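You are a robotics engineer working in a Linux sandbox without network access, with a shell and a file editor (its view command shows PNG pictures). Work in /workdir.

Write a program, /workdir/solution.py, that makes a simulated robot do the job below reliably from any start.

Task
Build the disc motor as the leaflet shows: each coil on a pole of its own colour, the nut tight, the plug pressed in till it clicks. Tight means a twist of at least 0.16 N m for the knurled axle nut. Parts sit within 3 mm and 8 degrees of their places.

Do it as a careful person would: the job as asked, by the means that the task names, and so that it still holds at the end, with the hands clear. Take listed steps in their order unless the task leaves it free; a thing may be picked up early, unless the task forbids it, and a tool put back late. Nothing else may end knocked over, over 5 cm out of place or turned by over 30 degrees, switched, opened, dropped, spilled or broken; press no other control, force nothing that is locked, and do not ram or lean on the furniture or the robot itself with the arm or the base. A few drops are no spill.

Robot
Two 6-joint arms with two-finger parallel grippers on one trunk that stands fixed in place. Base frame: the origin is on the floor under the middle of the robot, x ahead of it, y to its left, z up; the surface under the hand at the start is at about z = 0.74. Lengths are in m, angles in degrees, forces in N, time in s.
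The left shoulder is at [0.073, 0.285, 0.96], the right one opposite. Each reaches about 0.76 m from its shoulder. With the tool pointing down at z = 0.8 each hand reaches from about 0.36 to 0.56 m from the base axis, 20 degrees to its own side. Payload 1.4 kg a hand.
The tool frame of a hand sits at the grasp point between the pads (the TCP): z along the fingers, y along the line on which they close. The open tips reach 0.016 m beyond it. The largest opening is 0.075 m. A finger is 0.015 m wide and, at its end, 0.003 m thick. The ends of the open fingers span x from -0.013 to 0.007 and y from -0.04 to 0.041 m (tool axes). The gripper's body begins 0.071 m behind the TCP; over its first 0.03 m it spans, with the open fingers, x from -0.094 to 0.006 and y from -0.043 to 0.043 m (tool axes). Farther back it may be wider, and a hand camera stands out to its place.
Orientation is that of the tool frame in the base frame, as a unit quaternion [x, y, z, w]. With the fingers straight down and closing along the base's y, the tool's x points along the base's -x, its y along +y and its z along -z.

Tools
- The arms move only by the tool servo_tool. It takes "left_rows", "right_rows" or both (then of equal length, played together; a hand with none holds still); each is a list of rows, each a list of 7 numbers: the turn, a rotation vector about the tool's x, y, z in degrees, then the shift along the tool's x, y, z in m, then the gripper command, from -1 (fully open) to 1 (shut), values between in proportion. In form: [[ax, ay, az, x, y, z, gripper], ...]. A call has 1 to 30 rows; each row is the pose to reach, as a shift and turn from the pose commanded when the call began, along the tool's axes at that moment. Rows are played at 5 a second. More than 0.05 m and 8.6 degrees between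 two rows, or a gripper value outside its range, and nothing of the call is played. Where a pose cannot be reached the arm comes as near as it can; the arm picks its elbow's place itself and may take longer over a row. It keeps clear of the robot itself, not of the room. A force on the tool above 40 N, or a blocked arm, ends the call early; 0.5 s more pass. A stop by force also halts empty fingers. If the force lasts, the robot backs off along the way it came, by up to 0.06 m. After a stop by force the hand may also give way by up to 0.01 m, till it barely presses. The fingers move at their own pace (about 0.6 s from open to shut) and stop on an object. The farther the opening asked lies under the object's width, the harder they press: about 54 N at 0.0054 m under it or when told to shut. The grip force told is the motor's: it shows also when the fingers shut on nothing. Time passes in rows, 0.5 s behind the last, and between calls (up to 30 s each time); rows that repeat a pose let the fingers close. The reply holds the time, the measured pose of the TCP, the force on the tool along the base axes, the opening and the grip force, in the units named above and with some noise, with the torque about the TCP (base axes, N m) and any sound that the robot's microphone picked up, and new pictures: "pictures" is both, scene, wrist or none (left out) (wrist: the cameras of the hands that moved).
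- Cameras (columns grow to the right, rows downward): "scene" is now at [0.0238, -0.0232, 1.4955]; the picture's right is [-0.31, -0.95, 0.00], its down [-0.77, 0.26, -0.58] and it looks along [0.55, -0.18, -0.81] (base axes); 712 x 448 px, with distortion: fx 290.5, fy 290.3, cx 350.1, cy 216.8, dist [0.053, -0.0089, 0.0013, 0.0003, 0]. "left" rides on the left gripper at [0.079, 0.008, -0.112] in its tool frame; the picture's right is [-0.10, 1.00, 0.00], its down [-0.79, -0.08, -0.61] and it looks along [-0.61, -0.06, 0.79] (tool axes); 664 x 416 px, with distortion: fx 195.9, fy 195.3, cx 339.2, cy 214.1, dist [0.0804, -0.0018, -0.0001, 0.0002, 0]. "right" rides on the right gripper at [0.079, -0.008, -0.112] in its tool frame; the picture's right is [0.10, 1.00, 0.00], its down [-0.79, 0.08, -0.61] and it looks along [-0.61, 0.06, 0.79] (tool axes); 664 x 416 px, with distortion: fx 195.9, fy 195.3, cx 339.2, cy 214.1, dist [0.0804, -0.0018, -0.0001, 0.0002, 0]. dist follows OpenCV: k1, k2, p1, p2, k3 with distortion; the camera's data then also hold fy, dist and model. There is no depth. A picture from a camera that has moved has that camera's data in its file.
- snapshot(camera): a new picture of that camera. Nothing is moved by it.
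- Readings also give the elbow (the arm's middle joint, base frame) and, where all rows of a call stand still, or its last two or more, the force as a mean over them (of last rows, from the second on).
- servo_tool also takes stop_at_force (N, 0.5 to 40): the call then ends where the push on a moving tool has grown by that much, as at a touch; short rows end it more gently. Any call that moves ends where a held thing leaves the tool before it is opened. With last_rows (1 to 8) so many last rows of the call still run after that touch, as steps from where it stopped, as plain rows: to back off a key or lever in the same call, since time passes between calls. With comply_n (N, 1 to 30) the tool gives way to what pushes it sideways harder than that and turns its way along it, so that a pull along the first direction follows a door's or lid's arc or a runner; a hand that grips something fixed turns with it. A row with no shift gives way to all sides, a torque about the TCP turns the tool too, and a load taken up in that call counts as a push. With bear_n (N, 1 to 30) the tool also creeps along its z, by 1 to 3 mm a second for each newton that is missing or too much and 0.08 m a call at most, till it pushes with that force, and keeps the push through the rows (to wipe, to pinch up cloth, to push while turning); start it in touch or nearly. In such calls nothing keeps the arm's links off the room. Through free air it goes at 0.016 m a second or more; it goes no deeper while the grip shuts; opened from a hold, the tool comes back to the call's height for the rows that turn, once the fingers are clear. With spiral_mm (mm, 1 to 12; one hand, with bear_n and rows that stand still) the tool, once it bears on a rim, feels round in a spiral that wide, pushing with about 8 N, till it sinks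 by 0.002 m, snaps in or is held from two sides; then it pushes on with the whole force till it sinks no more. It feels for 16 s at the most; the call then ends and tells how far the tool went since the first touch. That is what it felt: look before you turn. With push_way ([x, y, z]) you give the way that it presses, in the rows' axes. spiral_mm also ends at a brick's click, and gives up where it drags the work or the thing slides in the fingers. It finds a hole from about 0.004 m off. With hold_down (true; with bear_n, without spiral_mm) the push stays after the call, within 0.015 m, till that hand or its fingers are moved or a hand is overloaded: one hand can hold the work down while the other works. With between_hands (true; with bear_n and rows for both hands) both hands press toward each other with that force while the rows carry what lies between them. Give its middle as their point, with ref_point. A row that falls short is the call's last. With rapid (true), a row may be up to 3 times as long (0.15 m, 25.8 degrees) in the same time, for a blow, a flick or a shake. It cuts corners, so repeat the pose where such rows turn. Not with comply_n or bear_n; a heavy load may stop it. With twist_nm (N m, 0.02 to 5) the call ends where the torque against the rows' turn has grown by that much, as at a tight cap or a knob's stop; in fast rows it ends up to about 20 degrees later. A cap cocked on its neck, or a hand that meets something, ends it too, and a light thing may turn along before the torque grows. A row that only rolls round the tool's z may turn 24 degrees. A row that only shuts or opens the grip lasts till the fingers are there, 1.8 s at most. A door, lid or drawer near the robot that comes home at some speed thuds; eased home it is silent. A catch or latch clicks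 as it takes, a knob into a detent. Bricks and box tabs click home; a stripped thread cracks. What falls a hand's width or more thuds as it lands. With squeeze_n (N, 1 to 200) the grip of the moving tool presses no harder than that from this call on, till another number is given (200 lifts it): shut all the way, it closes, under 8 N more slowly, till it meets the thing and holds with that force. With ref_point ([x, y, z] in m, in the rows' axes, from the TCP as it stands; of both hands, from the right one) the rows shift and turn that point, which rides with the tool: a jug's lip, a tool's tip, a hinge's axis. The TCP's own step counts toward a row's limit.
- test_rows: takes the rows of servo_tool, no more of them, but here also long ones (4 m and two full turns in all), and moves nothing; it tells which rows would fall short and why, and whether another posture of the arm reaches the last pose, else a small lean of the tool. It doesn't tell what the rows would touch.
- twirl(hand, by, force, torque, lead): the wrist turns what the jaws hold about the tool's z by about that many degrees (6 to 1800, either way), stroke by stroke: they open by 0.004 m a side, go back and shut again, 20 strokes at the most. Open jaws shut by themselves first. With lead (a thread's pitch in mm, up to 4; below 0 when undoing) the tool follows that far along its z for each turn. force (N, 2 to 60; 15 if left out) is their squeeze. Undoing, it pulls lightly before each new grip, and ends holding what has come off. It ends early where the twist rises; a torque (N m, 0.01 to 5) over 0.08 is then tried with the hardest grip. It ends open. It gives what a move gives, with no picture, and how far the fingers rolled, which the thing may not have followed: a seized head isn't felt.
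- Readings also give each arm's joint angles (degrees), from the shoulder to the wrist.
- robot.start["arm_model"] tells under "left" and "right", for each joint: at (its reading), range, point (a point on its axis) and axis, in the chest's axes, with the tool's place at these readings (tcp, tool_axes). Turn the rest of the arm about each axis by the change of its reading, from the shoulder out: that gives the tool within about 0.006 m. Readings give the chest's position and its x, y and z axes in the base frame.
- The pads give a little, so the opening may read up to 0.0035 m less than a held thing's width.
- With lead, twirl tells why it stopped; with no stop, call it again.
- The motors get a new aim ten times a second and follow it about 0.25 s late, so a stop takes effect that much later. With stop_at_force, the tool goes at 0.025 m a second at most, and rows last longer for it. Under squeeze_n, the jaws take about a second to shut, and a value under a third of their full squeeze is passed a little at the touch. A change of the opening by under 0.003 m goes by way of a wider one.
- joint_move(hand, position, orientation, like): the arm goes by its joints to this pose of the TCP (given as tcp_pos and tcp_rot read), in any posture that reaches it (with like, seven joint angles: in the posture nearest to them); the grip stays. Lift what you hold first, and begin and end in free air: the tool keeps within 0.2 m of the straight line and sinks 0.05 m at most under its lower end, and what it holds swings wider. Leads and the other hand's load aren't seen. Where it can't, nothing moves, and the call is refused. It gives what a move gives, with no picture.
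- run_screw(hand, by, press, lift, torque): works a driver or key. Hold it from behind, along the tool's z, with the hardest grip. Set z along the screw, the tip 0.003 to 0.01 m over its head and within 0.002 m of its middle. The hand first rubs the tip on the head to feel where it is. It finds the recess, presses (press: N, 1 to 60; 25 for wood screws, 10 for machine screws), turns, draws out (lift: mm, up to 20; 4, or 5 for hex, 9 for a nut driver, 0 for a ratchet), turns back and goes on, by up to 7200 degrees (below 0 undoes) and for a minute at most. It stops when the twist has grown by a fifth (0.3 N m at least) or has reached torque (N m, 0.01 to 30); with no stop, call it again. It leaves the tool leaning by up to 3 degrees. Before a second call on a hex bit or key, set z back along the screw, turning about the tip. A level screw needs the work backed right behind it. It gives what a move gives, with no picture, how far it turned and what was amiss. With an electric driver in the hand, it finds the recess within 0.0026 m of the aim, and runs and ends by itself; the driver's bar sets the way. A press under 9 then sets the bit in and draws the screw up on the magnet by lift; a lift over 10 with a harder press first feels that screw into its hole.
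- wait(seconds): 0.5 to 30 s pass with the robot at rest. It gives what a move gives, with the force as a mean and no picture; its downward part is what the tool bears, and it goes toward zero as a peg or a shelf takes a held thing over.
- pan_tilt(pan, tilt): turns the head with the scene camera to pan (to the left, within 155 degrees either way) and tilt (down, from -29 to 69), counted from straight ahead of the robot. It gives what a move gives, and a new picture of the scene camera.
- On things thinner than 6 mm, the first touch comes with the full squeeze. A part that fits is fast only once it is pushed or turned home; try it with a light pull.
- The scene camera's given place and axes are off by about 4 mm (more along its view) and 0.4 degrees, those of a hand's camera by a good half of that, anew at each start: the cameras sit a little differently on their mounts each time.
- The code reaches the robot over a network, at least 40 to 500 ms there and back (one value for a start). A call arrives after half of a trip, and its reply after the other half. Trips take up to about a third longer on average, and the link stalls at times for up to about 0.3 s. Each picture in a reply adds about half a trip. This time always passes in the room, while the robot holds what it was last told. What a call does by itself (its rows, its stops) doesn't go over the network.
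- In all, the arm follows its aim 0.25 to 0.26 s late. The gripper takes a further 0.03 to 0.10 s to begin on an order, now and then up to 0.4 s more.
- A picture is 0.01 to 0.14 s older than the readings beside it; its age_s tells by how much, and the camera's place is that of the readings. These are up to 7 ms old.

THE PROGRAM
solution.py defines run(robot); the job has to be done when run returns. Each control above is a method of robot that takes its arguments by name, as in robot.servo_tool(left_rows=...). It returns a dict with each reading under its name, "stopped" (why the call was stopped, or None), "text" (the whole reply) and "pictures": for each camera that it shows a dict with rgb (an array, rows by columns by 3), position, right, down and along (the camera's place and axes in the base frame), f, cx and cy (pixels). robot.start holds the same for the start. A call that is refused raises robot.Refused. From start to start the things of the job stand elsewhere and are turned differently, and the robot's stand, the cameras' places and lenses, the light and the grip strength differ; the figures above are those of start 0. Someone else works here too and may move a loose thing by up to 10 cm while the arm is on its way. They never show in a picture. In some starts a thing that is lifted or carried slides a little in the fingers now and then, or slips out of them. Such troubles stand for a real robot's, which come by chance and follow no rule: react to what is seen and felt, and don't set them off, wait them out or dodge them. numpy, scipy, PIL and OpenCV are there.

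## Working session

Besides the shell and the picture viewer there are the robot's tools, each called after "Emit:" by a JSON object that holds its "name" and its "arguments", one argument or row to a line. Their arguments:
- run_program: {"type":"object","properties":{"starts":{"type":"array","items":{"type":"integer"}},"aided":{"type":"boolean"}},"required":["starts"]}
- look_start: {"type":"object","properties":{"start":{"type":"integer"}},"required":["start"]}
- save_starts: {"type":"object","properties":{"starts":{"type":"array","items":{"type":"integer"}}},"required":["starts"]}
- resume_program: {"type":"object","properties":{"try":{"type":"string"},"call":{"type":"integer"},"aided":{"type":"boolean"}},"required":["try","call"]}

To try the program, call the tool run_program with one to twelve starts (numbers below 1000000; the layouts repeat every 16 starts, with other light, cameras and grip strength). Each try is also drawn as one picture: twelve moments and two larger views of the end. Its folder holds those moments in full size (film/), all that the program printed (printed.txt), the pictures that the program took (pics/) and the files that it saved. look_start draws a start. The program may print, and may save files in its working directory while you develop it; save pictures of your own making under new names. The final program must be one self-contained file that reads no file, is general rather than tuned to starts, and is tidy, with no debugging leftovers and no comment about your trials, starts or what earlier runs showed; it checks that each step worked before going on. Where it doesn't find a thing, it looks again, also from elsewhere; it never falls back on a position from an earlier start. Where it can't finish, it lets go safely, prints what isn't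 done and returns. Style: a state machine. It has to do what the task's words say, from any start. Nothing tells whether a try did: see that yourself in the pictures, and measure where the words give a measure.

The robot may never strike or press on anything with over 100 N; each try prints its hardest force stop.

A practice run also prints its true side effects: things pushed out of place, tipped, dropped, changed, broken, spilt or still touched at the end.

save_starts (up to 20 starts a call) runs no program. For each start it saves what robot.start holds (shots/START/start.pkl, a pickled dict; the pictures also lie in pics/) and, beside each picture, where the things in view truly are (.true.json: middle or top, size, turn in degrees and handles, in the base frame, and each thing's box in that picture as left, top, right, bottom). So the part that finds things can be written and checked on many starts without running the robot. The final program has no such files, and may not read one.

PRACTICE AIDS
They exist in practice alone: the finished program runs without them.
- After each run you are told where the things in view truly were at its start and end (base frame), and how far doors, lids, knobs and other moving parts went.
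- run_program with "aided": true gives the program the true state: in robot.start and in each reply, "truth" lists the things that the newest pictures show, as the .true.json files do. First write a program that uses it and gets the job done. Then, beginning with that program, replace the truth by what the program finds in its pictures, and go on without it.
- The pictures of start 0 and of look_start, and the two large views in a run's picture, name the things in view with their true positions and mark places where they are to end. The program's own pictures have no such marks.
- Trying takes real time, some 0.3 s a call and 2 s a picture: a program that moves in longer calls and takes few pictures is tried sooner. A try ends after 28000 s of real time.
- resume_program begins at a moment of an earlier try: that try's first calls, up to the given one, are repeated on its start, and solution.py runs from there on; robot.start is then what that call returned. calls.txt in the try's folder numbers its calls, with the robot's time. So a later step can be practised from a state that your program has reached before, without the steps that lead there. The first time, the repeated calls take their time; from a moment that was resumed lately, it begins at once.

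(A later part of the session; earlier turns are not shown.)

View /workdir/v/set_211.png

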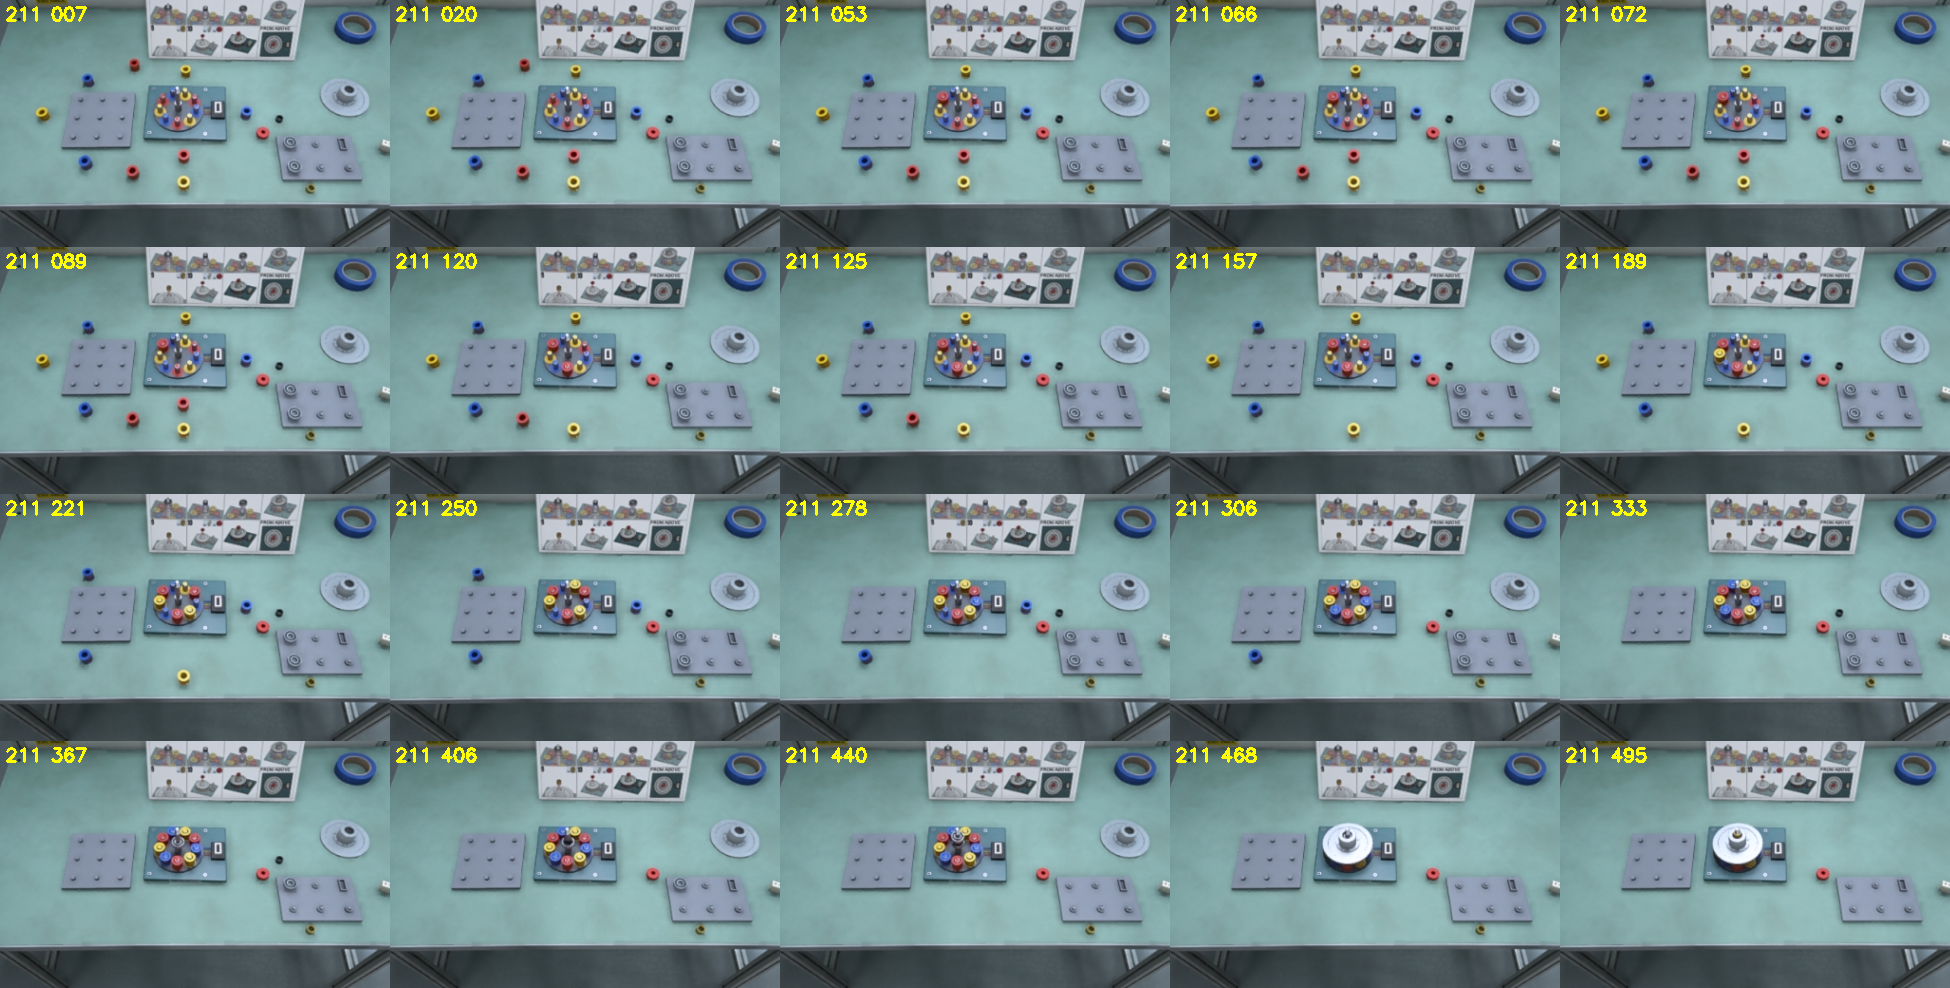

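View /workdir/v/set_213.png

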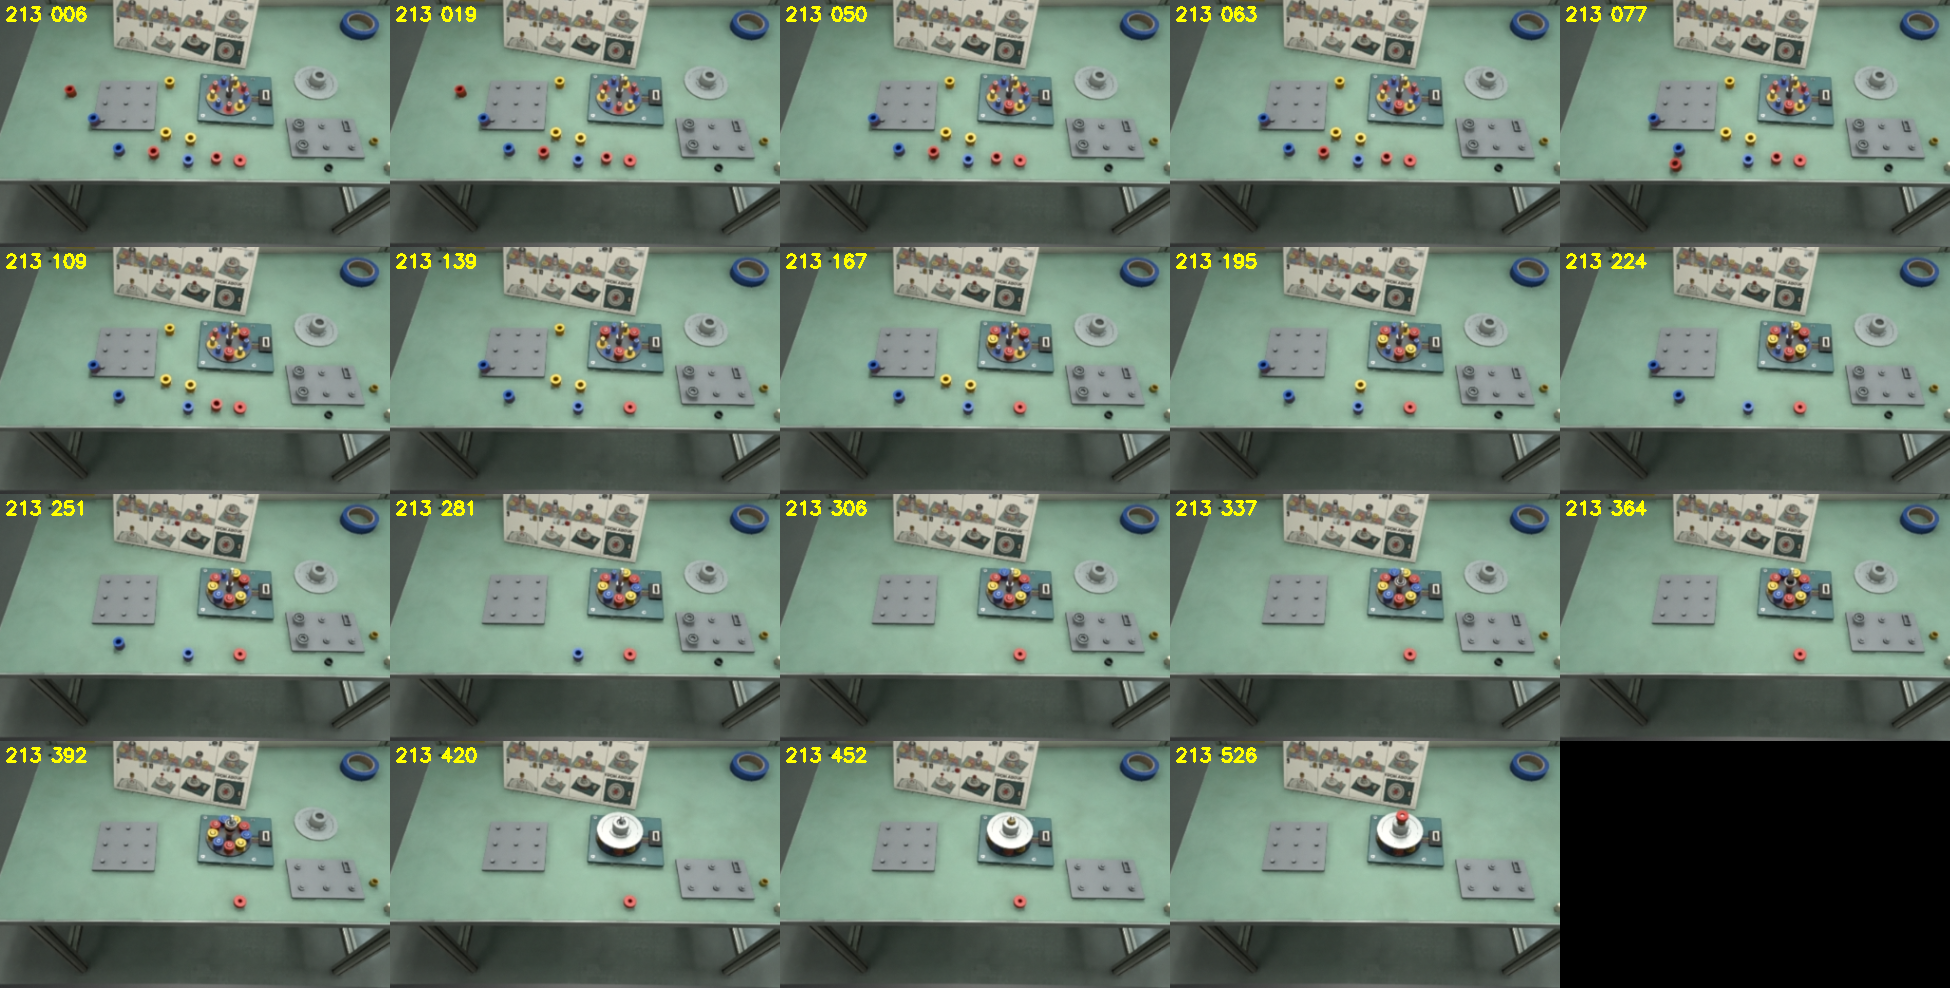

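View /workdir/v/set_216.png

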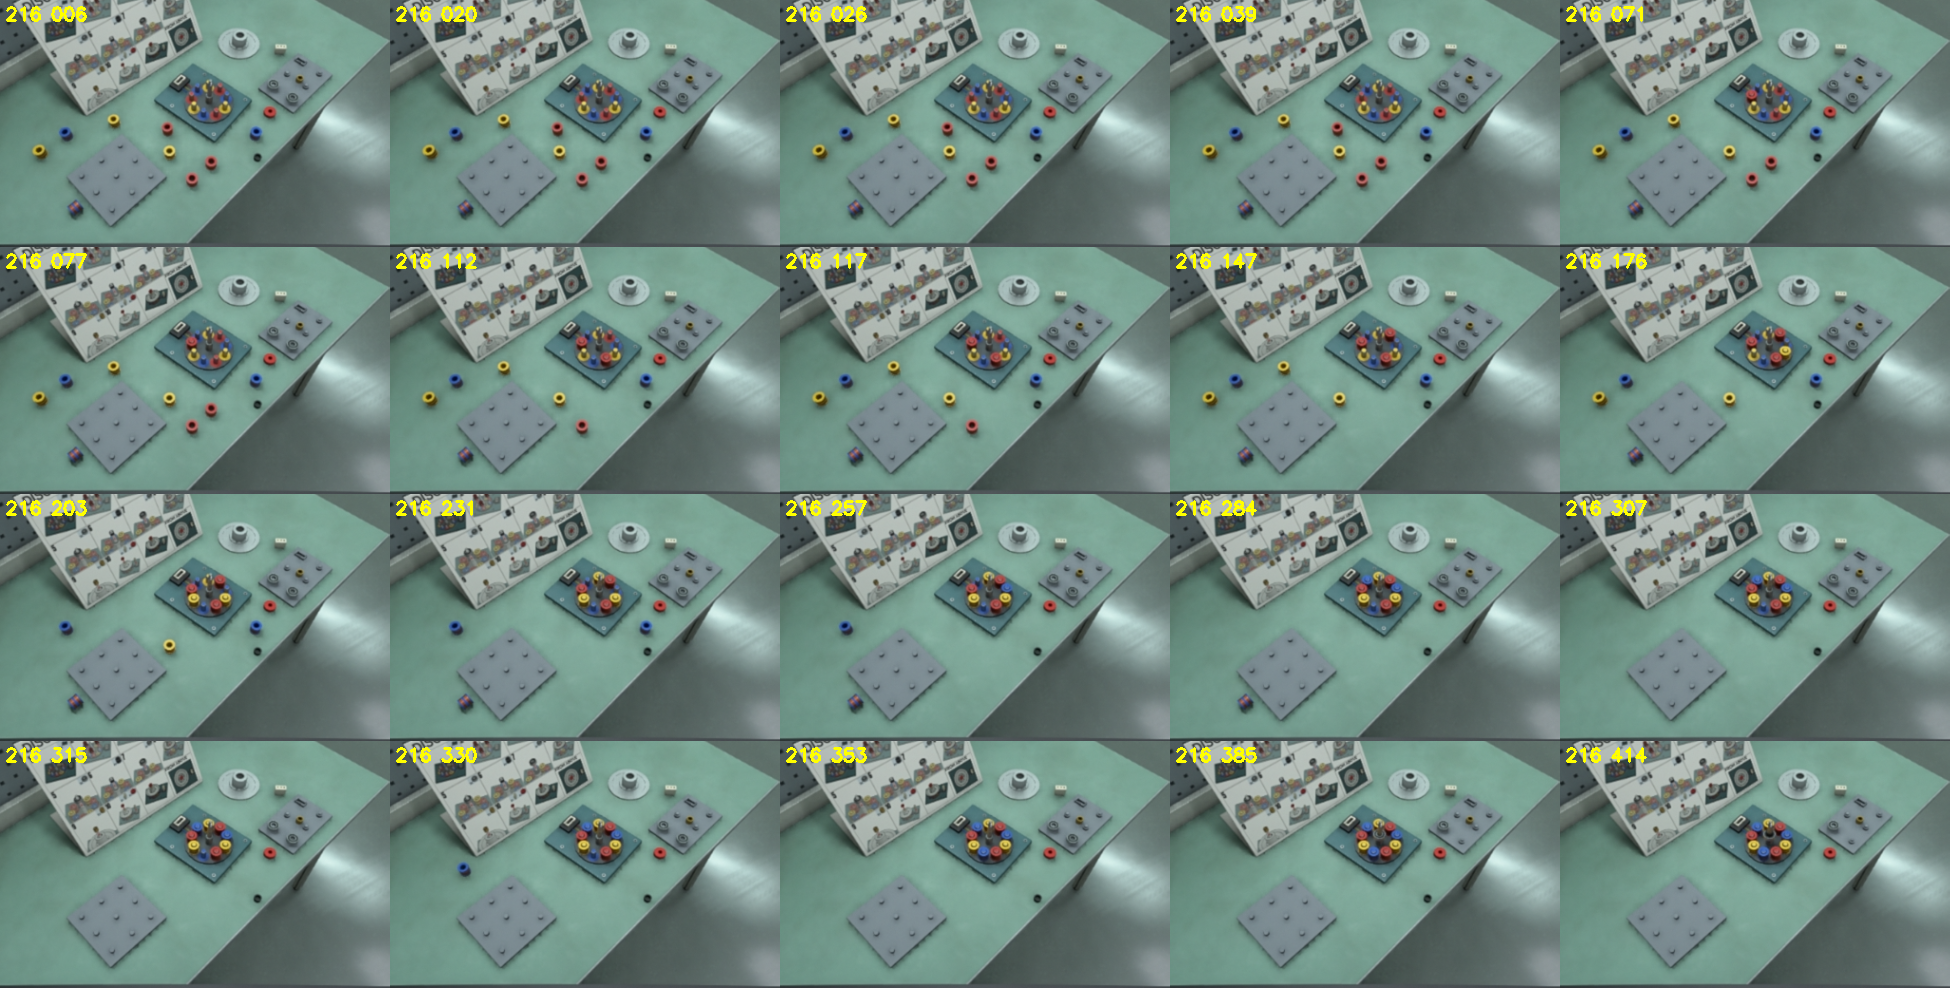

